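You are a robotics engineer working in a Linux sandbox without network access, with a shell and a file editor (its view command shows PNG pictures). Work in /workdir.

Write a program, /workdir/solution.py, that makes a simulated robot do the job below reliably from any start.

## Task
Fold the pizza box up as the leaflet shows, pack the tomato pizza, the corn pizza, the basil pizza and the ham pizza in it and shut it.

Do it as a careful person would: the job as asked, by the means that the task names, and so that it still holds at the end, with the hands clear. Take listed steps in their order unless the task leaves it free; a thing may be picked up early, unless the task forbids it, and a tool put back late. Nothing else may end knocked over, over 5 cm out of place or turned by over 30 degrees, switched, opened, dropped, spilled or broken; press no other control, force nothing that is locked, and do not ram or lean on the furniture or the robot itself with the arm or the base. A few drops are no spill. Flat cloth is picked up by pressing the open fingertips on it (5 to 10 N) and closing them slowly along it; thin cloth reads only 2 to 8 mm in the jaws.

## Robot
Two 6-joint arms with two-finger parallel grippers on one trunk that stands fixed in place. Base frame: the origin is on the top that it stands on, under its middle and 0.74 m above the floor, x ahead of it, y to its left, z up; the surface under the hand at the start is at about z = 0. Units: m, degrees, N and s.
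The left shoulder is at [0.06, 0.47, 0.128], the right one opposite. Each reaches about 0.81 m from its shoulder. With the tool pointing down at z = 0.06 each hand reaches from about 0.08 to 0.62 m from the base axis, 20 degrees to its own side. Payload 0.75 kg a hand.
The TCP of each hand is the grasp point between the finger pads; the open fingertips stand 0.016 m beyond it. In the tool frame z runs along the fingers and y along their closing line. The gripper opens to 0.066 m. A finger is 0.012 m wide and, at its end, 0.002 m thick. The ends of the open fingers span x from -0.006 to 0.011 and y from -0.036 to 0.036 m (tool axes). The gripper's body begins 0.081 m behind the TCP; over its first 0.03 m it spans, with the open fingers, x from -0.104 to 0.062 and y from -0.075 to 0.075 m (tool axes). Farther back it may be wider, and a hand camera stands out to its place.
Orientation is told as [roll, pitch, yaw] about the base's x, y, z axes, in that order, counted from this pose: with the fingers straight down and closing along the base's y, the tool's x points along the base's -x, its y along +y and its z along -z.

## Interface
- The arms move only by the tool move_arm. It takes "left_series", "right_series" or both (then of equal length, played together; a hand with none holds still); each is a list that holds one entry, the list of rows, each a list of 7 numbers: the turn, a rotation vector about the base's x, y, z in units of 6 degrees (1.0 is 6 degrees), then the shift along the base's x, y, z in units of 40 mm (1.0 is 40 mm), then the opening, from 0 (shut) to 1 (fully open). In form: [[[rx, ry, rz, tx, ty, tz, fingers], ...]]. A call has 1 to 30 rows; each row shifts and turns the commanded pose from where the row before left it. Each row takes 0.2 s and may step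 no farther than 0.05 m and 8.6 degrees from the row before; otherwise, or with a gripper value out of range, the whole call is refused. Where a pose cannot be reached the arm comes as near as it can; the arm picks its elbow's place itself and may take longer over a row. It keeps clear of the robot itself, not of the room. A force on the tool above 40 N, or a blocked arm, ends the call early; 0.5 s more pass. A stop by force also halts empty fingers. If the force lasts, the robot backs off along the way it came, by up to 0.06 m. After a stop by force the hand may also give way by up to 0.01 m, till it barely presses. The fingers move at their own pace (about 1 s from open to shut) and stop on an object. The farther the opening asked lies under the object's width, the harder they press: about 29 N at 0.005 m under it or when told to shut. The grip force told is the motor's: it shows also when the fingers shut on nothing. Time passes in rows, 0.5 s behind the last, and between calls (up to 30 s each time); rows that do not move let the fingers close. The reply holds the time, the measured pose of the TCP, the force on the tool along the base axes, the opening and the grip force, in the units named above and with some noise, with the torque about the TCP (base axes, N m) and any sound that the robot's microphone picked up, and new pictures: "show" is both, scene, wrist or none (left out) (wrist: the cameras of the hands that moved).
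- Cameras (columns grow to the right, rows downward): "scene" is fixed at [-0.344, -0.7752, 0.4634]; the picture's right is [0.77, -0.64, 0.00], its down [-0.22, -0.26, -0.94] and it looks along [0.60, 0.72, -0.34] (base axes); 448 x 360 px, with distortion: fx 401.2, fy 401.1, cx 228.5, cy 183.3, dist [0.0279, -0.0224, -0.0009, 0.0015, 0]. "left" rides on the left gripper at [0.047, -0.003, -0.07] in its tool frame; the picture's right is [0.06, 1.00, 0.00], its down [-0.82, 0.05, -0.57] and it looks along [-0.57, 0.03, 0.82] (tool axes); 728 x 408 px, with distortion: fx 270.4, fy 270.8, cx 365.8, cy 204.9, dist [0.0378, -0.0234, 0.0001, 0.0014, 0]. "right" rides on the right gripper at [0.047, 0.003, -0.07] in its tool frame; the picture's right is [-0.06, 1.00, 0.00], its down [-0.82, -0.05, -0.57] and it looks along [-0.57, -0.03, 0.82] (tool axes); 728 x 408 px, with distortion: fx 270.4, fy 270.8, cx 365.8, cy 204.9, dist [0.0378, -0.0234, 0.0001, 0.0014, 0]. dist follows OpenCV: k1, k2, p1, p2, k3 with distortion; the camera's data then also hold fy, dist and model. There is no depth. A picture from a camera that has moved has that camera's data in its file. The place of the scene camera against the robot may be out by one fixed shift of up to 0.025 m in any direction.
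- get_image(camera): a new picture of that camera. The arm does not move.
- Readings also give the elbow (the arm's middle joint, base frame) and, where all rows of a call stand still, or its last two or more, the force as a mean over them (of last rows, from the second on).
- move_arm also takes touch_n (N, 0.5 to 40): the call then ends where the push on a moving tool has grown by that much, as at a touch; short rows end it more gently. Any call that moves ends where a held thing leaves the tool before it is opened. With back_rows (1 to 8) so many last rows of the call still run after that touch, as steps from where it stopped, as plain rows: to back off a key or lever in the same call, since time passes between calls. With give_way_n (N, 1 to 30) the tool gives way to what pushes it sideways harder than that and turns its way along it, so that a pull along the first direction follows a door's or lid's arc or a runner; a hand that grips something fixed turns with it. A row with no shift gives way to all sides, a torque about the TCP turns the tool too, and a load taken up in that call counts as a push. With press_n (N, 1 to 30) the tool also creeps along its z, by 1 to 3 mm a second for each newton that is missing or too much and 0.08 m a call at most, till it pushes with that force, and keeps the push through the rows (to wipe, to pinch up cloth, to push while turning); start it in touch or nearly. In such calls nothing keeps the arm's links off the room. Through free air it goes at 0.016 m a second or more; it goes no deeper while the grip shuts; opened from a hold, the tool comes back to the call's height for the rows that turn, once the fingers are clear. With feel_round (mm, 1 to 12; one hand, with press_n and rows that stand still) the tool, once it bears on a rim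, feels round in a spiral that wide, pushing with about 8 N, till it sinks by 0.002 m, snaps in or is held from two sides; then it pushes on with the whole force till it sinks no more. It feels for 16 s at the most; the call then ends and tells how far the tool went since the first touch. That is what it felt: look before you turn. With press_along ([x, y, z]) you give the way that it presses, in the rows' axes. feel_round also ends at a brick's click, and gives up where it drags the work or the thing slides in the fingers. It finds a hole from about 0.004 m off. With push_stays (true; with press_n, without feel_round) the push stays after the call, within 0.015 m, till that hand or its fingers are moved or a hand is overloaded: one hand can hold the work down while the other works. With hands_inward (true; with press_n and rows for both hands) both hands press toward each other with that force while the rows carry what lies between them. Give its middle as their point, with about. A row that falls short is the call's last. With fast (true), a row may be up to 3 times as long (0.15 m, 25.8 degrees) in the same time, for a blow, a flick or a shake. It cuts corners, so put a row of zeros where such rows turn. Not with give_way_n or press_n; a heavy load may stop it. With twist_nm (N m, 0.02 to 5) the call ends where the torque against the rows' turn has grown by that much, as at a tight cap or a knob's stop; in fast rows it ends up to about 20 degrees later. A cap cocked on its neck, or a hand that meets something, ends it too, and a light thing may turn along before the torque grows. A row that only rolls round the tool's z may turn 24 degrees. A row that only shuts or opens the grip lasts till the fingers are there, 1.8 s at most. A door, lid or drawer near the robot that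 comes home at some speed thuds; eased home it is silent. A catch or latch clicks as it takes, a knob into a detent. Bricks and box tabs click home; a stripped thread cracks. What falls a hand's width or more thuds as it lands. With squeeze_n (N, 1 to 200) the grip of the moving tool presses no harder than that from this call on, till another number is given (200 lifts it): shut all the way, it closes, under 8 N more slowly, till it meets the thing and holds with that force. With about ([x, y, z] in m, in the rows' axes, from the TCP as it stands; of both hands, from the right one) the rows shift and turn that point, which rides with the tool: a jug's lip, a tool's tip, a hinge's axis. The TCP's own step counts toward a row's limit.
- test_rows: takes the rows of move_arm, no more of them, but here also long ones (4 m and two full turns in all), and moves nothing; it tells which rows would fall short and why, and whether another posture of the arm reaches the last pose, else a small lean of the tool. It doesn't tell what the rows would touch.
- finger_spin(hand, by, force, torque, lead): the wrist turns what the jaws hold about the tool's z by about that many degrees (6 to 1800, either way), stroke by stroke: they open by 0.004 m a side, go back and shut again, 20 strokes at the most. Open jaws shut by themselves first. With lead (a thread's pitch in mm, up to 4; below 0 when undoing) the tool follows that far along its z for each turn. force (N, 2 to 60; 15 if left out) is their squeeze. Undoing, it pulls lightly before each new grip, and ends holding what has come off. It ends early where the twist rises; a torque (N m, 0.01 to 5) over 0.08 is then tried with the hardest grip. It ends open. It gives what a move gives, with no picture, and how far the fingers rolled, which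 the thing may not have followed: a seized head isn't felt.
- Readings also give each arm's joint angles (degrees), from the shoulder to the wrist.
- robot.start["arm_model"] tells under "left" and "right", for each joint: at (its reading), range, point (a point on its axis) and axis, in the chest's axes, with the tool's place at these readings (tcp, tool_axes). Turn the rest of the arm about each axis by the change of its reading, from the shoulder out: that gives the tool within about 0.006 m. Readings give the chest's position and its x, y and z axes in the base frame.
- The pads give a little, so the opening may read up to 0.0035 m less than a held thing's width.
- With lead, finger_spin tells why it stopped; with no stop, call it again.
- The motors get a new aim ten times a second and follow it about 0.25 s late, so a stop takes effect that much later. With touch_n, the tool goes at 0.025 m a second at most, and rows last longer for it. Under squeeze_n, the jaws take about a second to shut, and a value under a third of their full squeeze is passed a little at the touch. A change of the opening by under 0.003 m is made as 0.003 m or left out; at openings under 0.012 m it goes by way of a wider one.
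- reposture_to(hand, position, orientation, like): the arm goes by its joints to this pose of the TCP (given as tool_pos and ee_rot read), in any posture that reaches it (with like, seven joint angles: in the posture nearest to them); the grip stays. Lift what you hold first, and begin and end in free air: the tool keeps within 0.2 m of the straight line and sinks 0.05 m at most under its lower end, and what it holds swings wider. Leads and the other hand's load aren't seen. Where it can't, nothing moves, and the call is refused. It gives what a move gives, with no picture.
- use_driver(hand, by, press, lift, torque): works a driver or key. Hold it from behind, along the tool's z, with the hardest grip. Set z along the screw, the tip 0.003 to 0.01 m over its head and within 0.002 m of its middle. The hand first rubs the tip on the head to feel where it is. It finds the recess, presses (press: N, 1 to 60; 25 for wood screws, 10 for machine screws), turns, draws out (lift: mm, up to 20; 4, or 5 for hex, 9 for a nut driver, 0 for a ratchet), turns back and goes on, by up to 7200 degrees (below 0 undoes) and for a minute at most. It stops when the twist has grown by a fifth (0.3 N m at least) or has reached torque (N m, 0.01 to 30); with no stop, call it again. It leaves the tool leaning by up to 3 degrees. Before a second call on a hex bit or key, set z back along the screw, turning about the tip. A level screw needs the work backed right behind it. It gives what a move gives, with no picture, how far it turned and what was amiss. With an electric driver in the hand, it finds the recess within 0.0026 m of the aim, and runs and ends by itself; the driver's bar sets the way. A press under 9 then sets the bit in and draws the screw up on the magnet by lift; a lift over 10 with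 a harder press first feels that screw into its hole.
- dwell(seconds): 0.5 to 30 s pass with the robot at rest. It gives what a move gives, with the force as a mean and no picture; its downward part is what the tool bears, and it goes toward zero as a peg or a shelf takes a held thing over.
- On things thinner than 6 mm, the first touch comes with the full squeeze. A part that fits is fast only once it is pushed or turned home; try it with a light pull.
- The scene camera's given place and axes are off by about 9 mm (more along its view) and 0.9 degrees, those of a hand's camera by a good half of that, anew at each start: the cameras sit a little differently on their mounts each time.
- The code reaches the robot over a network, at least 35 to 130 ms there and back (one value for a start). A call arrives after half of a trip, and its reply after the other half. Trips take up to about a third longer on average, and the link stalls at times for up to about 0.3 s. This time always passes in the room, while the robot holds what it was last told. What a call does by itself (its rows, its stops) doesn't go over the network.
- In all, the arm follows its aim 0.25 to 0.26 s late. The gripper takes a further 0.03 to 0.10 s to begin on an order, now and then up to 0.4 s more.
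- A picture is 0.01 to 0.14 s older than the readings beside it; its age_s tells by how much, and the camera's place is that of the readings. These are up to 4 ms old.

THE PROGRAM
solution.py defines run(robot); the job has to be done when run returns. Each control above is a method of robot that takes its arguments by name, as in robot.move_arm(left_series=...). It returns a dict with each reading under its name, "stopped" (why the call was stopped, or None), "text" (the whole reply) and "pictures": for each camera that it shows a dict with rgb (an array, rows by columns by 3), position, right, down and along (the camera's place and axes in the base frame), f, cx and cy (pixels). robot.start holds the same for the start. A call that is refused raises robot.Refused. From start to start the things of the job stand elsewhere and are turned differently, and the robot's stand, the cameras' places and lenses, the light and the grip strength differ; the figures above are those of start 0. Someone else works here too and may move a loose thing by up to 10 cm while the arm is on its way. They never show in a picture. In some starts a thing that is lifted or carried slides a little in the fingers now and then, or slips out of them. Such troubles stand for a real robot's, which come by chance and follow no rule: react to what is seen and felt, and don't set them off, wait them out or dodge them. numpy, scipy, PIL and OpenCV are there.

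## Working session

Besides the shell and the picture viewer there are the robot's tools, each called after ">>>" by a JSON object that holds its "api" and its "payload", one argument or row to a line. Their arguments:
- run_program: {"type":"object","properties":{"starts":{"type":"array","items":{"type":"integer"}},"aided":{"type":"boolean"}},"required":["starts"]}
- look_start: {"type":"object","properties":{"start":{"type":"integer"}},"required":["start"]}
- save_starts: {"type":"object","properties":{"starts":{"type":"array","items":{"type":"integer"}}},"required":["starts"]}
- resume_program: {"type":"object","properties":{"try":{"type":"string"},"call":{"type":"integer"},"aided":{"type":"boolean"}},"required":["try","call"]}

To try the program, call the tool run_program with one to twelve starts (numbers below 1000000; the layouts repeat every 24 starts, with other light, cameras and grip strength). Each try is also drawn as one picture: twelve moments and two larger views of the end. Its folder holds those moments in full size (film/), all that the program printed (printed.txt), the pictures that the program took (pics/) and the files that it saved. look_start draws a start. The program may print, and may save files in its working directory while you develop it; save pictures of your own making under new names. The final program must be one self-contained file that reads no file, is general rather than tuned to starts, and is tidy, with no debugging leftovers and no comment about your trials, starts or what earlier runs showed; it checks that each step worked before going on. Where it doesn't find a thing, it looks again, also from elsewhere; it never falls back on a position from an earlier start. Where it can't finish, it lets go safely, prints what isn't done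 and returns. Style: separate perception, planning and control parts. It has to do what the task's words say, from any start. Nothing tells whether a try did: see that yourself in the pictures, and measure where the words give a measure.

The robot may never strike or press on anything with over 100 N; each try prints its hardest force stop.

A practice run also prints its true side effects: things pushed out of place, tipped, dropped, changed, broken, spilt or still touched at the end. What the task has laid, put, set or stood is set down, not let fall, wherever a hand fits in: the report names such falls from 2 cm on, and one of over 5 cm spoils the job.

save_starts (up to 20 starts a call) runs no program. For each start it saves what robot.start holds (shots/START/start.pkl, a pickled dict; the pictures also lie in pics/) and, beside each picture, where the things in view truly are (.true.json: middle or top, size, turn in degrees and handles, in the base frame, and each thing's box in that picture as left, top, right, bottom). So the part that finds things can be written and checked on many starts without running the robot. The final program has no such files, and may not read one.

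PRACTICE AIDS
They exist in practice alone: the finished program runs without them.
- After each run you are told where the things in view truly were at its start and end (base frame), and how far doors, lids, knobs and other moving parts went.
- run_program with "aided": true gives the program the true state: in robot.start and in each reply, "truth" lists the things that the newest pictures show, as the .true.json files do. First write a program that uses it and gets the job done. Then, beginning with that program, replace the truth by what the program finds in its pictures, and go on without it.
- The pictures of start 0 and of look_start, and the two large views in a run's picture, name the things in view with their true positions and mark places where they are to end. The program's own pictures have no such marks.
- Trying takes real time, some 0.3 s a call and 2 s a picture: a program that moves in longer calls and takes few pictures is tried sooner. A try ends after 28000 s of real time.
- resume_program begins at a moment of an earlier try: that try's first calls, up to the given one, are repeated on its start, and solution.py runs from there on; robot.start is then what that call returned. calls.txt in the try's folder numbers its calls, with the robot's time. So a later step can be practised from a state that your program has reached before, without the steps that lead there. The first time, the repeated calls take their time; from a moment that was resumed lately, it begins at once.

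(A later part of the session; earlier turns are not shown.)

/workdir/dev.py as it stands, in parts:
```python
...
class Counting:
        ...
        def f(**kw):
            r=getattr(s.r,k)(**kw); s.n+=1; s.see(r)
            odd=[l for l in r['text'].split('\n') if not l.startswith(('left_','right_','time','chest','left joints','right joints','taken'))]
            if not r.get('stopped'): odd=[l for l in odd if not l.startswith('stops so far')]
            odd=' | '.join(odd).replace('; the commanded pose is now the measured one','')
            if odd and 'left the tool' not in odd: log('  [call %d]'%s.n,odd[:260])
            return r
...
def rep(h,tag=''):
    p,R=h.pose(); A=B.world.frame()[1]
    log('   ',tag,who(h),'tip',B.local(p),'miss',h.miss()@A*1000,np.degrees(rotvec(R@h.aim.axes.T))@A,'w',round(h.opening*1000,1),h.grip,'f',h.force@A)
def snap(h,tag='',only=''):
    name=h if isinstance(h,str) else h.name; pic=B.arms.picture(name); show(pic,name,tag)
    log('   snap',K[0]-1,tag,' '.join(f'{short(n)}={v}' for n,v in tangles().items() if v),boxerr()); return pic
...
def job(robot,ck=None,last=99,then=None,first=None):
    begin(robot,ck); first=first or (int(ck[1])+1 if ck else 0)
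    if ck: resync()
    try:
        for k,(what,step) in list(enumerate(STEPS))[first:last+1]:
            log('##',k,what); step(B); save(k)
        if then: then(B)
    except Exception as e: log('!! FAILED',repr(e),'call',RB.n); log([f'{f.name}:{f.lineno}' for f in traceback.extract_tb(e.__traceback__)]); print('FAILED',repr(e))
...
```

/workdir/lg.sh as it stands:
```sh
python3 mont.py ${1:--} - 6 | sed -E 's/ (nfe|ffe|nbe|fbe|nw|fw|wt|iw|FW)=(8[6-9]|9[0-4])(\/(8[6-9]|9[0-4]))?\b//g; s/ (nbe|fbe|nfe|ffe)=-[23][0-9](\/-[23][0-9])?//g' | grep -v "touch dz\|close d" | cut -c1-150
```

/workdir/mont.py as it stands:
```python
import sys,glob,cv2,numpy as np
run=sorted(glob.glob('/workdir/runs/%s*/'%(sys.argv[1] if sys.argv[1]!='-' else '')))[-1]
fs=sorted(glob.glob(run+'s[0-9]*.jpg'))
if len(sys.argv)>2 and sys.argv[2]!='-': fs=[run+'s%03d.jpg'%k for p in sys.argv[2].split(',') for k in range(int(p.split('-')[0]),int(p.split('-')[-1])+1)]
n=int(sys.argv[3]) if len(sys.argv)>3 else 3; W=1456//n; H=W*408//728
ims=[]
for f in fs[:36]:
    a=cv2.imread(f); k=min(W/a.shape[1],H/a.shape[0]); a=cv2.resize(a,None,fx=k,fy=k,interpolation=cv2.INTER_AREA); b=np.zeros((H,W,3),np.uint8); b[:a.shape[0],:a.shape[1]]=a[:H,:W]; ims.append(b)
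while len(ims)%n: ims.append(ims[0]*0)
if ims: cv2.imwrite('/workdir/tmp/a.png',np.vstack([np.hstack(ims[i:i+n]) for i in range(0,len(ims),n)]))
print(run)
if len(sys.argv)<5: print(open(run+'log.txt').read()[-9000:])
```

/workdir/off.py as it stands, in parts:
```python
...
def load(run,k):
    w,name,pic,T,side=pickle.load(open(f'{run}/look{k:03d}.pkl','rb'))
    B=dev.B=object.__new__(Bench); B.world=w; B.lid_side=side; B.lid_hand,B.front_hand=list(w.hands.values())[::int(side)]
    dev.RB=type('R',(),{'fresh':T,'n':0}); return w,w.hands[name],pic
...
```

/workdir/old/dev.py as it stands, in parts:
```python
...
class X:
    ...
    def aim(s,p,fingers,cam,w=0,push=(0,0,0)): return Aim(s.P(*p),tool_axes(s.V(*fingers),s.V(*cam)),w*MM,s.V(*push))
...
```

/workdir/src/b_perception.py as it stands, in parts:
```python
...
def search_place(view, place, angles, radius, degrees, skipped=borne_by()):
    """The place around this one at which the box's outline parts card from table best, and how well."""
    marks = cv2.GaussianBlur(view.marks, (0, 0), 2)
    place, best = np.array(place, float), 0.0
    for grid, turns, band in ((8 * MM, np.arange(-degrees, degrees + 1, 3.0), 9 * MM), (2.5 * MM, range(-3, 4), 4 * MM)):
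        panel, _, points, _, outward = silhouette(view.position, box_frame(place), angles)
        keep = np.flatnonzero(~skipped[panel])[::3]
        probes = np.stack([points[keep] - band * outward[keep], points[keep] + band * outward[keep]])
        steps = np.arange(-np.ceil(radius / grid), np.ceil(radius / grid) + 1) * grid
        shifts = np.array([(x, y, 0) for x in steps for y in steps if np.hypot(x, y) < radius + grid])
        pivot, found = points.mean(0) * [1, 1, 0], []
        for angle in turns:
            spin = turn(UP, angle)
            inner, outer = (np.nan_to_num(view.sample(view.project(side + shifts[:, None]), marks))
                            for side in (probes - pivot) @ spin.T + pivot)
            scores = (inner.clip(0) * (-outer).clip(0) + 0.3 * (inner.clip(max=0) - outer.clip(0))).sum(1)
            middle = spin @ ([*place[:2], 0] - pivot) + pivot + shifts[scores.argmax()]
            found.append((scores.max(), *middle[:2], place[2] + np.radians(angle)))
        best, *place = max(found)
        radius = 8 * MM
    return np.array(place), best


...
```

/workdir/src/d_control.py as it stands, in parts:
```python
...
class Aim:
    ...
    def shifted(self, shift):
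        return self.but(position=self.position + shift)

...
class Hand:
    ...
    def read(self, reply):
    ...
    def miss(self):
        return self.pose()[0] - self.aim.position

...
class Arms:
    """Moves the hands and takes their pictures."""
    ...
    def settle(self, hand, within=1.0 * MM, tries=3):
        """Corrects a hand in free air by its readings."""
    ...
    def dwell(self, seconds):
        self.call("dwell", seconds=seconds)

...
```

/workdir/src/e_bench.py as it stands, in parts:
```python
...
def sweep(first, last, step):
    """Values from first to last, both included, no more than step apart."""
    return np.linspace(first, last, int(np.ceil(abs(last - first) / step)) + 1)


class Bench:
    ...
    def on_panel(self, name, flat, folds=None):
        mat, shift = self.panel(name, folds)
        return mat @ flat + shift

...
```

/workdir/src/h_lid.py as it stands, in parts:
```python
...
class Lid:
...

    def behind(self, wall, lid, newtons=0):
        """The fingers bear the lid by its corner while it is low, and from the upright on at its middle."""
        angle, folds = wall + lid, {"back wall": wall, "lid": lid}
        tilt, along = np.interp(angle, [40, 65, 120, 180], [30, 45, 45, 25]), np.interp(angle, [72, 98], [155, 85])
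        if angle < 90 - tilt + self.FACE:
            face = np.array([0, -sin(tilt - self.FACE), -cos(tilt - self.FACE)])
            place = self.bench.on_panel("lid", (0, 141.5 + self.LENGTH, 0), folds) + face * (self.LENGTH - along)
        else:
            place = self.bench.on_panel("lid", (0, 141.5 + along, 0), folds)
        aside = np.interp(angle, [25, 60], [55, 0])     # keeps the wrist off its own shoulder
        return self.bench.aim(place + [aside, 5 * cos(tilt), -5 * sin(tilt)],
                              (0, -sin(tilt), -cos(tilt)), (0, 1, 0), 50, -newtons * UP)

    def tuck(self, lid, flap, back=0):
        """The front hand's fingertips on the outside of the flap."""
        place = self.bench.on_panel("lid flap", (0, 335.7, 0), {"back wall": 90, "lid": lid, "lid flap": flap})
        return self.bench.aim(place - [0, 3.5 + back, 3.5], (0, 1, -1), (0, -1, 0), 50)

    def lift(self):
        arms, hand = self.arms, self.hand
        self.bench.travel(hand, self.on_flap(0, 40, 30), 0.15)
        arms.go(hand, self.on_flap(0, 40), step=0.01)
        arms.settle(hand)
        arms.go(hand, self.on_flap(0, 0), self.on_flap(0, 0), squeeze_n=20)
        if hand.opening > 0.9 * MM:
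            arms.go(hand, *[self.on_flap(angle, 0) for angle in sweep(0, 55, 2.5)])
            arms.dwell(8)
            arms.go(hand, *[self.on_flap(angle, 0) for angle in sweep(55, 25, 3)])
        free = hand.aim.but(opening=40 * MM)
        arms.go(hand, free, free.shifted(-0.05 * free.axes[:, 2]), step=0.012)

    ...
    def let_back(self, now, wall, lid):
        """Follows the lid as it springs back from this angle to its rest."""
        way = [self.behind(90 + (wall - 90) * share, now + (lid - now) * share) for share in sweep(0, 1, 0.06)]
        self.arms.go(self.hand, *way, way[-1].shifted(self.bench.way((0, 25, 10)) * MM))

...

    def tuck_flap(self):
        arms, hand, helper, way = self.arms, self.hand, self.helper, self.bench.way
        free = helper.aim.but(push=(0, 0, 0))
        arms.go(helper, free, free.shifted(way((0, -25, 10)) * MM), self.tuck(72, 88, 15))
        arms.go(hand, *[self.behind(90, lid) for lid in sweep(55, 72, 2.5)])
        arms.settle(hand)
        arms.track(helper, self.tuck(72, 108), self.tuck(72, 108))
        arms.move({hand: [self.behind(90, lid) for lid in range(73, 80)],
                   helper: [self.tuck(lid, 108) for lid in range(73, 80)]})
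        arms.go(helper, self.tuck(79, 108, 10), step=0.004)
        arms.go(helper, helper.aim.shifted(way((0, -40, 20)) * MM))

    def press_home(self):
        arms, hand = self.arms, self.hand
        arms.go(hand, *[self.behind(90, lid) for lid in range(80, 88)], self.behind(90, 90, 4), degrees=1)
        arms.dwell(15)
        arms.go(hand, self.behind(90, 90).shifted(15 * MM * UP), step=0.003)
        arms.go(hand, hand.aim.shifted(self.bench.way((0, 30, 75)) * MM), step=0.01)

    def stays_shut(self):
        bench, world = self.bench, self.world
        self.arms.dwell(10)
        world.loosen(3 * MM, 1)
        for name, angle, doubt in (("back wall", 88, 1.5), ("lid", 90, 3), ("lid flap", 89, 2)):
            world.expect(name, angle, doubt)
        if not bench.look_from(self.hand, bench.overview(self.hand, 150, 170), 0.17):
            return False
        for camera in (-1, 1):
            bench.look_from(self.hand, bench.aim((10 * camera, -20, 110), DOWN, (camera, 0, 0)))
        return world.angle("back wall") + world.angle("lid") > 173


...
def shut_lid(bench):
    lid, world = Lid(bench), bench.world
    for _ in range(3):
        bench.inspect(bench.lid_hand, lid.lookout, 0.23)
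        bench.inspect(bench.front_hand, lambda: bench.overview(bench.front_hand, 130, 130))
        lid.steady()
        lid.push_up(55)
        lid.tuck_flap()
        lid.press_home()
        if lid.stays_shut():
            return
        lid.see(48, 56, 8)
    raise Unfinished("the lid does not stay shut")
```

```bash
cd /workdir && sh lg.sh 091 | tail -60; ls runs/091*/ | head -80; ls pics start0/pics
```

```text
/workdir/runs/091_start0/
resync {'lid flap': (89, 37), 'far wing': (91, 0), 'far back ear': (90, 84)} [-2.5 -9.2] unseen ['front wall', 'wall top', 'inner wall', 'near front e
## 6 crease the lid's flap and wings
 look 0 c657 L  [192   0] 1 err [-3  2  0] -1 lf=37 nwg=94 fbe=83 fwg=2/0 
 look 1 c669 L  [192   0] 1 err [-4  2  0] -1 lf=78 nwg=93 fbe=83 fwg=2/0 
 look 2 c671 L  [193  -1] 1 err [-5  3  0] -1 lf=78 nwg=93 fbe=83 fwg=2/0 
 look 3 c683 L  [190  -3] 3 err [-5  4  0] -1 lf=78 nwg=93 fbe=83 fwg=9/16 
 look 4 c698 L  [188  -4] 5 err [-5  3  0] -1 lf=78 nwg=93 fbe=83 fwg=25/34 
 look 5 c717 L  [188  -4] 5 err [-5  3  0] -1 lf=78 nwg=93 fbe=83 fwg=86 
 look 6 c719 L  [189  -3] 5 err [-6  3  0] -1 lf=78 nwg=93 fbe=84 fwg=86 
== checkpoint 6 call 719
## 7 raise the back wall
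 look 7 c723 F  [190  -2] 5 err [-7  1  0] -1 wt=85/89 iw=95/90 lf=78 nwg=93 ffe=85/90 
 look 8 c727 L  [190  -3] 5 err [-7  3  0] -1 wt=85/89 iw=95/91 lf=78 fbe=83 
    lift L tip [ -0.9 282.3 157.6] miss [-0.9 -0.3  1.7] [-0.3 -0.3 -0.3] w 40.3 0.0 f [-0.2  0.3 -1.2]
   snap 9 lift lf=79 fbe=84 lid=-1 nwg=93 err [-7  3  0] -1
 look 10 c739 L  [190  -2] 5 err [-7  2  0] -1 wt=85/88 iw=95/91 BW=15/17 lf=78 fbe=83 fwg=86 
 look 11 c747 L  [190  -2] 5 err [-7  1  0] -1 wt=85/88 iw=95/91 BW=41 lid=8 lf=78 fbe=83/85 
== checkpoint 7 call 748
## 8 pack the pizzas
 pizza 12 c753 tomato at [ -88. -197.   30.] score 1.89 err [ 7. -2.  1.] 1 tilt 0
 look 13 c762 L  [190  -2] 5 err [-7  1  0] -1 wt=85/88 iw=95/91 lid=8 lf=78 nwg=93 fwg=86 
 pizza 14 c775 tomato at [-27.  42.  20.] score 1.60 err [ 6. -2.  0.] 0 tilt 0
 pizza 15 c778 corn at [ -91. -290.   32.] score 1.95 err [ 9. -2.  3.] 1 tilt 0
 look 16 c787 L  [189  -2] 5 err [-6  2  0] -1 wt=85/88 iw=95/91 lid=8 lf=78 nwg=93 fwg=86 
 pizza 17 c796 corn at [37. 26. 18.] score 1.79 err [ 5. -1. -2.] 1 tilt 0
 pizza 18 c798 basil at [  11. -293.   28.] score 1.89 err [ 6. -1. -1.] 1 tilt 0
 look 19 c807 L FAIL [189  -2] 5 err [-6  2  0] -1 wt=85/88 iw=95/91 lid=8 lf=78 nwg=93 fwg=86 
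 pizza 20 c820 basil at [ 27. -40.  16.] score 1.70 err [ 6.  1. -4.] 0 tilt 0
 pizza 21 c822 ham at [  15. -200.   28.] score 1.98 err [ 7. -2. -1.] 1 tilt 0
 look 22 c831 L  [189  -2] 5 err [-6  2  0] -1 wt=85/88 iw=95/91 lid=8 lf=78 nwg=93 fwg=86 
 pizza 23 c844 ham at [-40. -25.  18.] score 1.96 err [ 6. -0. -2.] 1 tilt 0
== checkpoint 8 call 844
## 9 shut the lid
 look 24 c846 L  [189  -2] 5 err [-6  2  0] -1 wt=85/88 iw=95/91 BW=41 lid=8 lf=78 
 look 25 c848 F  [190  -2] 5 err [-7  1  0] -1 wt=85/88 iw=95/91 lid=8 lf=78 nwg=93 fwg=86 
    tuck F tip [  1.8 -77.9  80.6] miss [1.8 0.3 0. ] [ 0.1 -0.5 -0.2] w 49.8 0.1 f [-0.7 -6.6  2.7]
   snap 26 tuck72 lid=80 lf=83 nwg=93 fwg=88 BW=86 err [-6  3  0] -1
    tuck F tip [  2.5 -86.3  58. ] miss [ 2.5 -5.3 -2. ] [-0.5 -0.  -0.4] w 49.8 0.1 f [-0.5 -7.7  2.9]
   snap 27 tuck79 lf=90 lid=75 nwg=93 fwg=88 BW=91 err [-6  4  0] -1
    tuck_flap L tip [ 0.3  8.5 76.5] miss [ 0.3 -4.3  9.7] [-1.4  0.  -0.3] w 50.2 0.0 f [-0.3  6.2 11.1]
   snap 28 tuck_flap lid=75 lf=88 nwg=93 fwg=88 BW=90 err [-7  2  0] -1
    press_home L tip [  1.   42.1 139.2] miss [ 1.   1.1 -1.7] [-0.2  0.4 -0.5] w 50.2 0.1 f [-0.9  0.3 -1.3]
   snap 29 press_home lid=57 lf=58 nwg=93 fwg=86 BW=71 err [-6 -2  0] -1
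 look 30 c874 L FAIL [190  -2] 5 err [-6 -2  0] -1 wt=85/88 BW=88/53 lid=90/56 lf=89/58 nwg=93 fbe=83/87 fwg=86 
!! FAILED error("OpenCV(4.12.0) /io/opencv/modules/imgproc/src/imgwarp.cpp:1703: error: (-215:Assertion failed) !_map1.empty() in function 'remap'\n")
['job:97', 'shut_lid:147', 'see:75', 'inspect:97', 'look_from:84', 'look:80', 'observe:48', 'observe:281', 'update:306', 'search_place:61', 'search_pl

calls.txt
ck_6.pkl
ck_7.pkl
ck_8.pkl
film
film.png
log.txt
look000.pkl
look001.pkl
look002.pkl
look003.pkl
look004.pkl
look005.pkl
look006.pkl
look007.pkl
look008.pkl
look010.pkl
look011.pkl
look013.pkl
look016.pkl
look019.pkl
look022.pkl
look024.pkl
look025.pkl
look030.pkl
look031.pkl
pics
printed.txt
pz012.pkl
pz014.pkl
pz015.pkl
pz017.pkl
pz018.pkl
pz020.pkl
pz021.pkl
pz023.pkl
s000.jpg
s001.jpg
s002.jpg
s003.jpg
s004.jpg
s005.jpg
s006.jpg
s007.jpg
s008.jpg
s009.jpg
s010.jpg
s011.jpg
s012.jpg
s013.jpg
s014.jpg
s015.jpg
s016.jpg
s017.jpg
s018.jpg
s019.jpg
s020.jpg
s021.jpg
s022.jpg
s023.jpg
s024.jpg
s025.jpg
s026.jpg
s027.jpg
s028.jpg
s029.jpg
s030.jpg
solution.py
pics:

start0/pics:
000_left.json
000_left.png
000_right.json
000_right.png
000_scene.json
000_scene.png
```

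```bash
cd /workdir && python3 mont.py 091 25-30 3 q; ls tmp | head -50
```

```text
/workdir/runs/091_start0/
a.png
b.png
clear.py
f.py
fing.py
fr.py
fr2.py
fr3.py
fr4.py
geo.py
id.py
kin.pkl
kin.py
kin2.py
l.py
l2.py
lay.py
m.py
mk.py
ortho.py
plot.py
pz.py
q.py
r.py
scenes0.png
scenes1.png
survey.py
t.py
zoom.py
```

View /workdir/tmp/a.png

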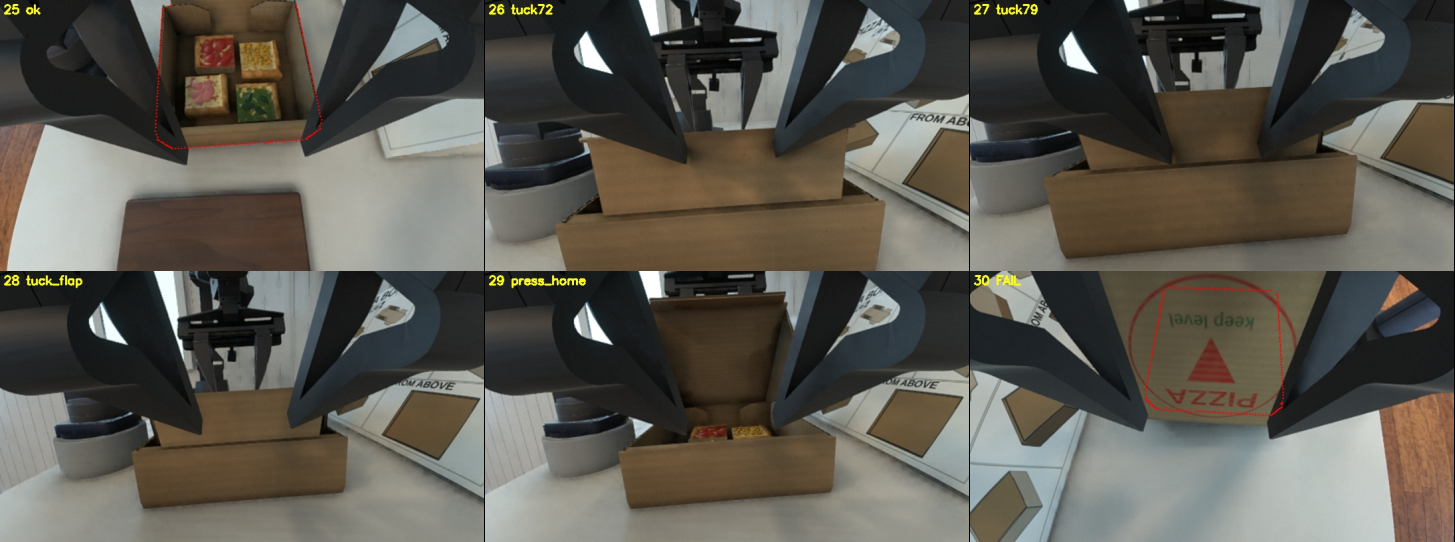

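```bash
cd /workdir && sh lg.sh 090 | sed -n '/## 9/,$p' | cut -c1-170; echo; sh lg.sh 078 | tail -24; grep -n "def shut\|def tuck\|def close_lid" -A32 exp.py | head -90
```

```text
## 9 shut the lid
 look 29 c895 L  [191  -4] 3 err [-6  1  0] -0 wt=85/89 iw=95/91 BW=41 lid=9 lf=93/86 
 look 30 c897 F  [191  -3] 4 err [-6  0  0] -1 wt=85/89 iw=95/91 lid=9 lf=93/86 nwg=93 fwg=87 
    push_up L tip [ 1.1 27.5 96.5] miss [ 1.1  0.7 -2. ] [0.4 0.  0. ] w 49.4 0.1 f [-0.4  3.6  1. ]
   snap 31 push_up lid=57 lf=86 nwg=93 fwg=88 BW=90 err [-6  0  0] -1
    tuck_flap L tip [-0.4 12.3 68. ] miss [-0.4 -0.4  1.2] [ 0.1  0.  -0.3] w 49.4 0.0 f [0.4 2.2 1.1]
   snap 32 tuck_flap lid=81 lf=96 nwg=93 BW=90 fwg=88 err [-7 -2  0] -1
    press_home L tip [ -0.9  41.2 138.3] miss [-0.9  0.1 -2.5] [ 0.2  0.2 -0.1] w 49.4 0.0 f [ 0.2  1.2 -1.4]
   snap 33 press_home lid=57 lf=92 nwg=93 fwg=88 BW=71 err [-7 -2  0] -1
 look 34 c923 F FAIL [191  -3] 4 err [-7 -2  0] -1 wt=85/88 iw=95/91 lid=90/56 lf=93 nwg=93 fwg=87 
 look 35 c926 F FAIL [191  -3] 4 err [-7 -2  0] -1 wt=85/88 iw=95/91 lid=90/58 lf=93/95 nwg=93 ffe=85/90 fwg=87 
== checkpoint 9 call 927


/workdir/runs/078_start0/
horn F tip [  0.9 -86.3  55.8] err [ 0.9 -2.3 -0.7] [-0.1 -0.2 -0.2] w 50.5 0.0 force [1.  0.7 7.6]
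   sync 0 sync {'lid flap': 88, 'lid': 10, 'near wing': 87, 'far wing': 90} box [0.  1.  0.5] 0.0 tilt 0
touch L tip [ -0.5 235.4 143.5] err [-0.5 -2.1 -2.6] [0.  0.4 0.2] w 49.0 0.0 force [-0.2  1.4 -0.5]
90 L tip [  0.6  83.4 129. ] err [ 0.6  1.1 -3. ] [ 0.4 -0.2  0. ] w 49.0 0.1 force [-1.2  1.6 -0.3]
   sync 1 90 {'lid': 18, 'near wing': 87, 'lid flap': 88, 'far wing': 90, 'back wall': 85, 'near back ear': 89, 'far back ear': 89} box [0.  0.  0.5] 
55 L tip [-0.3 26.7 95.3] err [-0.3 -0.1 -3.2] [ 0.4 -0.2  0. ] w 49.0 0.1 force [-0.6  4.6  0.3]
   sync 2 55 {'lid': 56, 'lid flap': 88, 'near wing': 87, 'far wing': 90, 'back wall': 90, 'near back ear': 90, 'far back ear': 90} box [0.  0.  0.5] 
72 L tip [-0.3 14.7 76.4] err [-0.3 -0.7 -0.2] [-0.1  0.1 -0.1] w 49.0 0.1 force [ 0.2 -0.6 -0.8]
   sync 3 72 {'lid': 72, 'lid flap': 88, 'near wing': 87, 'far wing': 90, 'back wall': 90, 'near back ear': 90} box [-0.1 -3.   0.5] 0.0 tilt 0
tuck F tip [ -0.4 -80.8  79.7] err [-0.4 -1.8 -0.9] [-0.  -0.3  0.1] w 50.5 0.0 force [-1.1 -3.7 -0.4]
   sync 4 tuck {'lid flap': 99, 'lid': 72, 'near wing': 87, 'far wing': 90, 'back wall': 90, 'near back ear': 90} box [0.  1.  0.5] -1.0 tilt 0
79 L tip [ 1.2 14.2 66.2] err [ 1.2  1.5 -0.6] [0.  0.1 0.2] w 49.0 0.1 force [-0.7  3.9  2.1]
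79 F tip [  0.5 -83.3  59.4] err [ 0.4 -1.6 -0.6] [-0.1 -0.4  0. ] w 50.5 0.0 force [ 0.4 -0.6  0.4]
   sync 5 79 {'lid': 81, 'lid flap': 98, 'near wing': 88, 'far wing': 90, 'back wall': 90} box [1.  2.  0.5] 0.0 tilt 0
   sync 6 away {'lid': 81, 'lid flap': 96, 'near wing': 88, 'far wing': 90, 'back wall': 90} box [0.  0.  0.5] 0.0 tilt 0
shut L tip [ 0.2 11.5 51.5] err [0.2 0.4 0.6] [ 0.1 -0.  -0.1] w 49.0 0.3 force [-1.1 -1.1  5. ]
   sync 7 shut {'lid': 92, 'back wall': 90, 'near wing': 88, 'far wing': 90, 'lid flap': 89} box [0.  0.  0.5] 0.0 tilt 0
   sync 8 eased {'lid': 91, 'lid flap': 88, 'near wing': 88, 'back wall': 87, 'far wing': 90} box [-1.   1.   0.5] 0.0 tilt 0
   sync 9 off {'lid flap': 88, 'lid': 91, 'back wall': 87, 'near back ear': 89, 'far back ear': 89, 'near wing': 88} box [0.  0.  0.5] 0.0 tilt 0
   sync 10 later {'lid flap': 88, 'lid': 91, 'back wall': 87, 'far back ear': 89, 'near back ear': 89, 'far wing': 90} box [0.  0.  0.5] 0.0 tilt 0
   sync 11 sync {'lid flap': 88, 'lid': 91, 'far wing': 90, 'near wing': 88} box [0.  0.  0.5] 0.0 tilt 0
== checkpoint shut call 559

231:def shutlid(x,h,s0=85,watch=True):
232-    A=x.arms; a1,a2=x.w.angle('back wall'),x.w.angle('lid'); F=x.F
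233-    def at(a1,a2,s,tilt=45,back=0,up=0,push=0):
234-        g=np.radians(tilt); ax=tool_axes(x.V(0,-np.sin(g),-np.cos(g)),x.V(0,1,0)); an={'back wall':a1,'lid':a2}; k=np.radians(tilt-20.6); face=x.V(0,-np.sin(k),-np.cos(k))
235-        p=on_panel(x,'lid',(0,316,0),an)+face*(174.5-s)*MM if a1+a2<90-tilt+20.6 else on_panel(x,'lid',(0,141.5+s,0),an)
236-        return Aim(p+ax[:,0]*5*MM+x.V(0,back,up)*MM,ax,50*MM,-push*UP)
237-    A.go(h,at(a1,a2,155,45,20,60),at(a1,a2,155,45,20)); A.go(h,at(a1,a2,155),step=.01); x.rep(h,'touch')
238-    A.go(h,*[at(a,a2,155) for a in np.arange(a1,72-a2,3)],*[at(72-a2+k*(18+a2),a2,155+k*(s0-155)) for k in np.linspace(0,1,10)]); x.rep(h,90); x.sync(F,'90')
239-    tilt=lambda a: np.interp(a,[30,90],[45,25])
240-    on=lambda lo,hi: [*[at(90,a,s0,tilt(a)) for a in np.arange(lo,hi,2.5)],at(90,hi,s0,tilt(hi))]
241-    A.go(h,*on(a2,55)); x.rep(h,55); x.sync(F,'55')
242:    def tuck(a,flap,back=0):
243-        ax=F.aim.axes; return Aim(on_panel(x,'lid flap',(0,314.7+21,0),{'back wall':90,'lid':a,'lid flap':flap})+ax[:,0]*5*MM-x.V(0,back,0)*MM,ax,50*MM)
244-    a=F.aim.but(push=(0,0,0)); A.go(F,a,a.shifted(x.V(0,-.025,.01)),tuck(72,88,15)); A.go(h,*on(55,72)); A.settle(h); x.rep(h,72); x.sync(F,'72')
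245-    A.go(F,tuck(72,106),step=.004); x.rep(F,'tuck'); x.sync(F,'tuck')
246-    A.move({h:[at(90,a,s0,tilt(a)) for a in range(73,80)],F:[tuck(a,106) for a in range(73,80)]}); x.rep(h,79); x.rep(F,79); x.sync(F,'79')
247-    A.go(F,tuck(79,106,10),step=.004); A.go(F,F.aim.shifted(x.V(0,-.04,.02))); x.sync(F,'away')
248-    A.go(h,at(90,87,s0,25),at(90,90,s0,25,push=4),degrees=1); x.rep(h,'shut'); x.sync(F,'shut'); x.rb.dwell(seconds=15)
249-    A.go(h,at(90,90,s0,25,up=15),step=.003); x.sync(F,'eased'); A.go(h,at(90,90,s0,25,back=30,up=90),step=.01); x.sync(F,'off'); x.rb.dwell(seconds=20); x.sync(F,'later')
```

```bash
cd /workdir && cat tmp/zoom.py | head -20; ls runs | tail -30; python3 - <<'E'
import json
for t in json.load(open('/workdir/shots/0/pics/000_scene.true.json')):
    print({k:v for k,v in t.items() if k not in('box',)})
E
```

```text
import sys; sys.path.insert(0,'/workdir')
from dev import *
out=[]
for f in sys.argv[1:]:
    before,state,names=pickle.load(open(f,'rb')); w,h,pic=pickle.loads(before); w.state[24:]=state[24:]
    v=w.view(h,pic); o,A=w.frame(); c=v.project((o+A@np.array([-48,-85,3])*MM)[None])[0].astype(int); print((v.position-o)@A*1000,c)
    im=v.rgb[max(0,c[1]-35):c[1]+35,max(0,c[0]-85):c[0]+85,::-1]; im=cv2.resize(np.clip(im*1.6,0,255).astype(np.uint8),None,fx=8,fy=8,interpolation=cv2.INTER_CUBIC)[::-1,::-1]; out.append(im)
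cv2.imwrite('/workdir/tmp/a.png',np.vstack(out))
069_start0
070_start0
071_start0
072_start0
073_start0
074_start0
075_start0
076_start0
077_start0
078_start0
079_start0
080_start25
080_start26
080_start30
080_start32
080_start34
080_start40
080_start41
080_start44
081_start0
082_start0
083_start0
084_start0
085_start0
086_start0
087_start0
088_start0
089_start0
090_start0
091_start0Traceback (most recent call last):
  File "<stdin>", line 3, in <module>
AttributeError: 'str' object has no attribute 'items'
```

```bash
cd /workdir && python3 - <<'E'
import re
p='src/h_lid.py'; s=open(p).read()
a=s.index('    def behind('); b=s.index('    def lift(')
s=s[:a]+'''    def behind(self, wall, lid, newtons=0):
        """The fingers bear the lid by its corner while it is low, and from the upright on at its middle."""
        angle, folds = wall + lid, {"back wall": wall, "lid": lid}
        tilt, along = np.interp(angle, [40, 65], [30, 45]), np.interp(angle, [72, 98], [155, 85])
        if angle < 90 - tilt + self.FACE:
            face = np.array([0, -sin(tilt - self.FACE), -cos(tilt - self.FACE)])
            place = self.bench.on_panel("lid", (0, 141.5 + self.LENGTH, 0), folds) + face * (self.LENGTH - along)
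            place += [0, 5 * cos(tilt), -5 * sin(tilt)]
        else:
            place = self.bench.on_panel("lid", (0, 141.5 + along, np.interp(angle, [65, 120], [-4.5, 0])), folds)
        aside = np.interp(angle, [25, 60], [55, 0])     # keeps the wrist off its own shoulder
        return self.bench.aim(place + [aside, 0, 0], (0, -sin(tilt), -cos(tilt)), (0, 1, 0), 50, -newtons * UP)

    def guide(self, y, z, newtons=0):
        """The front hand's fingers with their pushing faces upright, as a guide for the flap's edge."""
        return self.bench.aim((0, y - 4, z), (0, sin(self.FACE), -cos(self.FACE)), (0, -1, 0), 50, -newtons * UP)

'''+s[b:]
a=s.index('    def tuck_flap('); b=s.index('    def stays_shut(')
s=s[:a]+'''    def tuck_flap(self):
        """The flap is pushed in by its edge and slides down the fingers, behind the front wall."""
        arms, hand, helper = self.arms, self.hand, self.helper
        free = helper.aim.but(push=(0, 0, 0))
        arms.go(helper, free, free.shifted(self.bench.way((0, -25, 10)) * MM), self.guide(-112, 57))
        arms.settle(helper)
        for inward in (-79.5, -77, -74.5):
            arms.go(hand, self.behind(90, 60), *[self.behind(90, lid) for lid in sweep(60, 68, 2)])
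            arms.track(helper, self.guide(inward, 57), self.guide(inward, 57))
            arms.go(helper, self.guide(inward, 53.5, 4), step=0.002)
            arms.go(hand, *[self.behind(90, lid) for lid in sweep(68, 81, 1)])
            is_in = hand.miss()[2] < 6 * MM
            arms.go(helper, self.guide(inward - 3, 57), self.guide(-112, 60), step=0.008)
            if is_in:
                break
        arms.go(helper, helper.aim.shifted(self.bench.way((0, -30, 20)) * MM))
        return is_in

    def press_home(self):
        arms, hand = self.arms, self.hand
        arms.go(hand, *[self.behind(90, lid) for lid in range(82, 88)], self.behind(90, 90, 7), degrees=1)
        arms.dwell(20)
        arms.go(hand, self.behind(90, 90), self.behind(90, 90).shifted(15 * MM * UP), step=0.002)
        arms.go(hand, hand.aim.shifted(self.bench.way((0, 30, 75)) * MM), step=0.01)

'''+s[b:]
s=s.replace('''        lid.tuck_flap()
        lid.press_home()
        if lid.stays_shut():
            return
''','''        if lid.tuck_flap():
            lid.press_home()
            if lid.stays_shut():
                return
        else:
            lid.let_back(81, 48, 50)
''')
open(p,'w').write(s)
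p='src/b_perception.py'; s=open(p).read()
s=s.replace('''        keep = np.flatnonzero(~skipped[panel])[::3]
''','''        keep = np.flatnonzero(~skipped[panel])[::3]
        if not len(keep):
            break
''')
open(p,'w').write(s)
E
cat > solution.py <<'E'
import sys; sys.path.insert(0,'/workdir')
import dev
from dev import *
B=lambda: dev.B
def watch(cls,names):
    for name in names:
        def mk(f,name):
            def g(s,*a,**k):
                r=f(s,*a,**k); rep(B().lid_hand,name); snap(B().front_hand,name); return r
            return g
        setattr(cls,name,mk(getattr(cls,name),name))
def shut(b):
    watch(Lid,['push_up','tuck_flap','press_home'])
    _t=Arms.track; _g=Arms.go
    def track(s,h,*a,**k):
        rep(b.lid_hand,'68'); snap(h,'before'); _t(s,h,*a,**k); rep(h,'guide'); snap(h,'guide')
    def go(s,h,*a,**k):
        _g(s,h,*a,**k)
        if len(a)==14: rep(h,'81'); rep(b.front_hand,'81'); snap(b.front_hand,'81')
    Arms.track=track; Arms.go=go
    shut_lid(b); snap('scene','end')
def run(robot):
    job(robot,("087",6),first=6,last=7,then=shut)
E
cat mock.py | head -60; timeout 500 python3 mock.py 0 2>&1 | tail -5
```

```text
"""kinematic mock: runs the planner with perfect looks; reports joint ranges"""
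import sys; sys.path.insert(0,'/workdir')
import dev,pickle,json,glob,numpy as np
from dev import *
def truth(k):
    T={}
    for f in glob.glob(f'/workdir/shots/{k%24}/**/*.true.json',recursive=True):
        d=json.load(open(f)); d=d if isinstance(d,list) else d.get('things',d)
        for t in d: T[t['name']]=t
    return T
class R:
    class Refused(Exception): pass
def make(k):
    r=R(); r.start=pickle.load(open(f'/workdir/shots/{k}/start.pkl','rb')); b=Bench(r); A=b.arms; b.qs=[]; b.calls=0; b.rows=0; b.pics=0; dev.B=b; dev.log=lambda *a:0
    def move(ways,step=.03,degrees=6.5,**o):
        b.calls+=1
        for h,aims in ways.items():
            for a in spaced(h.aim,aims,step,degrees):
                try: h.commit(h.rows([a])[1])
                except Unfinished: print('UNREACHED',who(h),b.local(a.position),np.degrees(h.aim_q)); raise
                h.q=h.aim_q; h.opening=max(a.opening,.002); b.rows+=1; b.qs.append((who(h),b.step,np.degrees(h.q),a))
    def restart(h,q): h.q=h.aim_q=q; h.aim=Aim(*h.pose(),h.aim.opening); h.commanded=h.model.chain(q)[:2]; h.was_halted=False
    def look(h): b.pics+=1; return True
    A.move=move; A.restart=restart; A.dwell=lambda s:0; b.look=look; b.world.touched=lambda *a:0
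    t=truth(k)['pizza box']
    def rough():
        for h in A.hands.values():
            s=np.sign(h.model.shoulder[1]); restart(h,h.model.posture(np.array([.2,.26*s,.2]),from_rpy([0,20,-70*s])))
        return [*t['centre'][:2],(np.radians(t['yaw']+90)+np.pi)%(2*np.pi)-np.pi]
    T=truth(k); P={}
    for n in SLOTS:
        t_=T.get(n+' pizza') or dict(centre=[.15,-.25*np.sign(np.cos(np.radians(t['yaw']))),0],yaw=0); P[n]=Pizza(np.array([*t_['centre'][:2],.029]),t_['yaw'])
    def fp(view,name,*a):
        if b.last.get(name): P[name]=b.last[name]
        return P[name]
    b.last={}; dev.find_pizza=fp; A.picture=lambda n:0; b.world.view=lambda *a:0; Packer.holds=lambda s:True
    if not hasattr(Packer,'put0'):
        Packer.put0=Packer.put
        def put(s,name,fb): s.put0(name,fb); s.bench.last[name]=s.seen[name]
        Packer.put=put
    b.rough_place=rough; b.find_camera=lambda h: b.travel(h,h.within_reach(b.overview(h,110,130)))
    return b
if __name__=='__main__':
    for k in map(int,sys.argv[1:]) if sys.argv[1:] else range(24):
        b=make(k)
        try:
            for b.step,(what,step) in enumerate(STEPS): step(b)
        except Unfinished as e: print(k,'FAIL',what,e,[f.name for f in traceback.extract_tb(e.__traceback__)][1:])
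        if sys.argv[1:]:
            for w in 'LF':
                for s in range(len(STEPS)):
                    q=np.array([q for h,st,q,_ in b.qs if h==w and st==s])
                    if len(q): print(w,s,q.min(0).round(),q.max(0).round())
            print(k,'calls',b.calls,'rows',b.rows,'pics',b.pics)
F 5 [ 32. -27.  72.  -5.  24. -41.] [ 74.  25. 113.  24.  99. -16.]
F 7 [ 32. -27.  72.  -5.  24. -41.] [ 74.  25. 110.  24.  99. -16.]
F 8 [  48.  -28.   44.   -3.   42. -116.] [ 79.  46. 150.  15.  91.  78.]
F 9 [  58.   -3.   74.   -5.   19. -100.] [ 78.  25. 135.  80.  95.  78.]
0 calls 357 rows 3402 pics 60
```

>>> {"api": "resume_program", "payload": {
  "try": "087_start0",
  "call": 650,
  "aided": true
}}

```text
start 0: the program ran to its end; ended at 1953 s after 261 calls; force stops 0; side effects: none; picture: runs/092_start0/film.png
truly, at the start (base frame, m): pizza box middle [0.188, 0.071, 0.002], turned 29.0 degrees; tomato pizza middle [0.112, -0.203, 0.021], turned -85.0 degrees; pizza box inside top [0.187, 0.072, 0.003], turned 29.0 degrees; corn pizza middle [0.115, -0.297, 0.021], turned -2.0 degrees; basil pizza middle [0.219, -0.292, 0.021], turned 94.0 degrees; ham pizza middle [0.215, -0.198, 0.021], turned 179.0 degrees; pizza box right lid wing middle [0.164, 0.322, 0.002], turned to 0.0 degrees (shut 90.0, open 0.0); wooden serving board middle [0.165, -0.247, 0.006], turned -88.0 degrees; pizza box right back ear middle [0.229, 0.227, 0.002], turned to 0.0 degrees (shut 90.0, open 0.0); leaflet middle [0.462, 0.102, 0.133], turned -88.0 degrees
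truly, at the end (base frame, m): pizza box middle [0.178, -0.01, 0.002], turned 5.0 degrees; tomato pizza middle [0.112, -0.203, 0.021], turned -85.0 degrees; pizza box inside top [0.178, -0.008, 0.003], turned 5.0 degrees; corn pizza middle [0.115, -0.297, 0.021], turned -2.0 degrees; basil pizza middle [0.219, -0.292, 0.021], turned 94.0 degrees; ham pizza middle [0.215, -0.198, 0.021], turned 179.0 degrees; pizza box wall top middle [0.186, -0.098, 0.052], turned to 87.9 degrees (shut 90.0, open 0.0); pizza box front wall middle [0.186, -0.101, 0.027], turned to 89.4 degrees (shut 90.0, open 0.0); wooden serving board middle [0.165, -0.247, 0.006], turned -88.0 degrees; pizza box right side middle [0.265, -0.002, 0.027], turned to 89.1 degrees (shut 90.0, open 0.0); pizza box left side middle [0.092, -0.017, 0.027], turned to 89.1 degrees (shut 90.0, open 0.0); pizza box lid middle [0.17, 0.09, 0.125], turned to 52.3 degrees (shut 90.0, open 0.0); pizza box lid flap middle [0.173, 0.048, 0.204], turned to 86.7 degrees (shut 90.0, open 0.0); pizza box left lid wing middle [0.09, 0.064, 0.123], turned to 90.6 degrees (shut 90.0, open 0.0); pizza box right lid wing middle [0.254, 0.077, 0.123], turned to 87.9 degrees (shut 90.0, open 0.0); pizza box right back ear middle [0.229, 0.085, 0.027], turned to 86.6 degrees (shut 90.0, open 0.0)
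truly, parts that move: pizza box right lid wing turns from 90 (shut) to 0 (open) degrees: 0 at the start, 0 to 150.2 on the way, 87.9 at the end; pizza box right back ear turns from 90 (shut) to 0 (open) degrees: 0 at the start, 0 to 90 on the way, 86.6 at the end; pizza box left lid wing turns from 90 (shut) to 0 (open) degrees: 93.5 at the start, 90.6 to 93.5 on the way, 90.6 at the end; pizza box lid flap turns from 90 (shut) to 0 (open) degrees: 37.2 at the start, 37.2 to 145.8 on the way, 86.7 at the end; pizza box lid turns from 90 (shut) to 0 (open) degrees: 0.1 at the start, -0.8 to 85.7 on the way, 52.3 at the end; pizza box left back ear turns from 90 (shut) to 0 (open) degrees: 86.7 at the start, 86.5 to 90.1 on the way, 87.5 at the end; pizza box back wall turns from 90 (shut) to 0 (open) degrees: -0.1 at the start, -0.2 to 90.5 on the way, 52.4 at the end; pizza box left side turns from 90 (shut) to 0 (open) degrees: 89.1 at the start, 89.1 to 89.2 on the way, 89.1 at the end
FAILED Unfinished('the lid does not stay shut')
```

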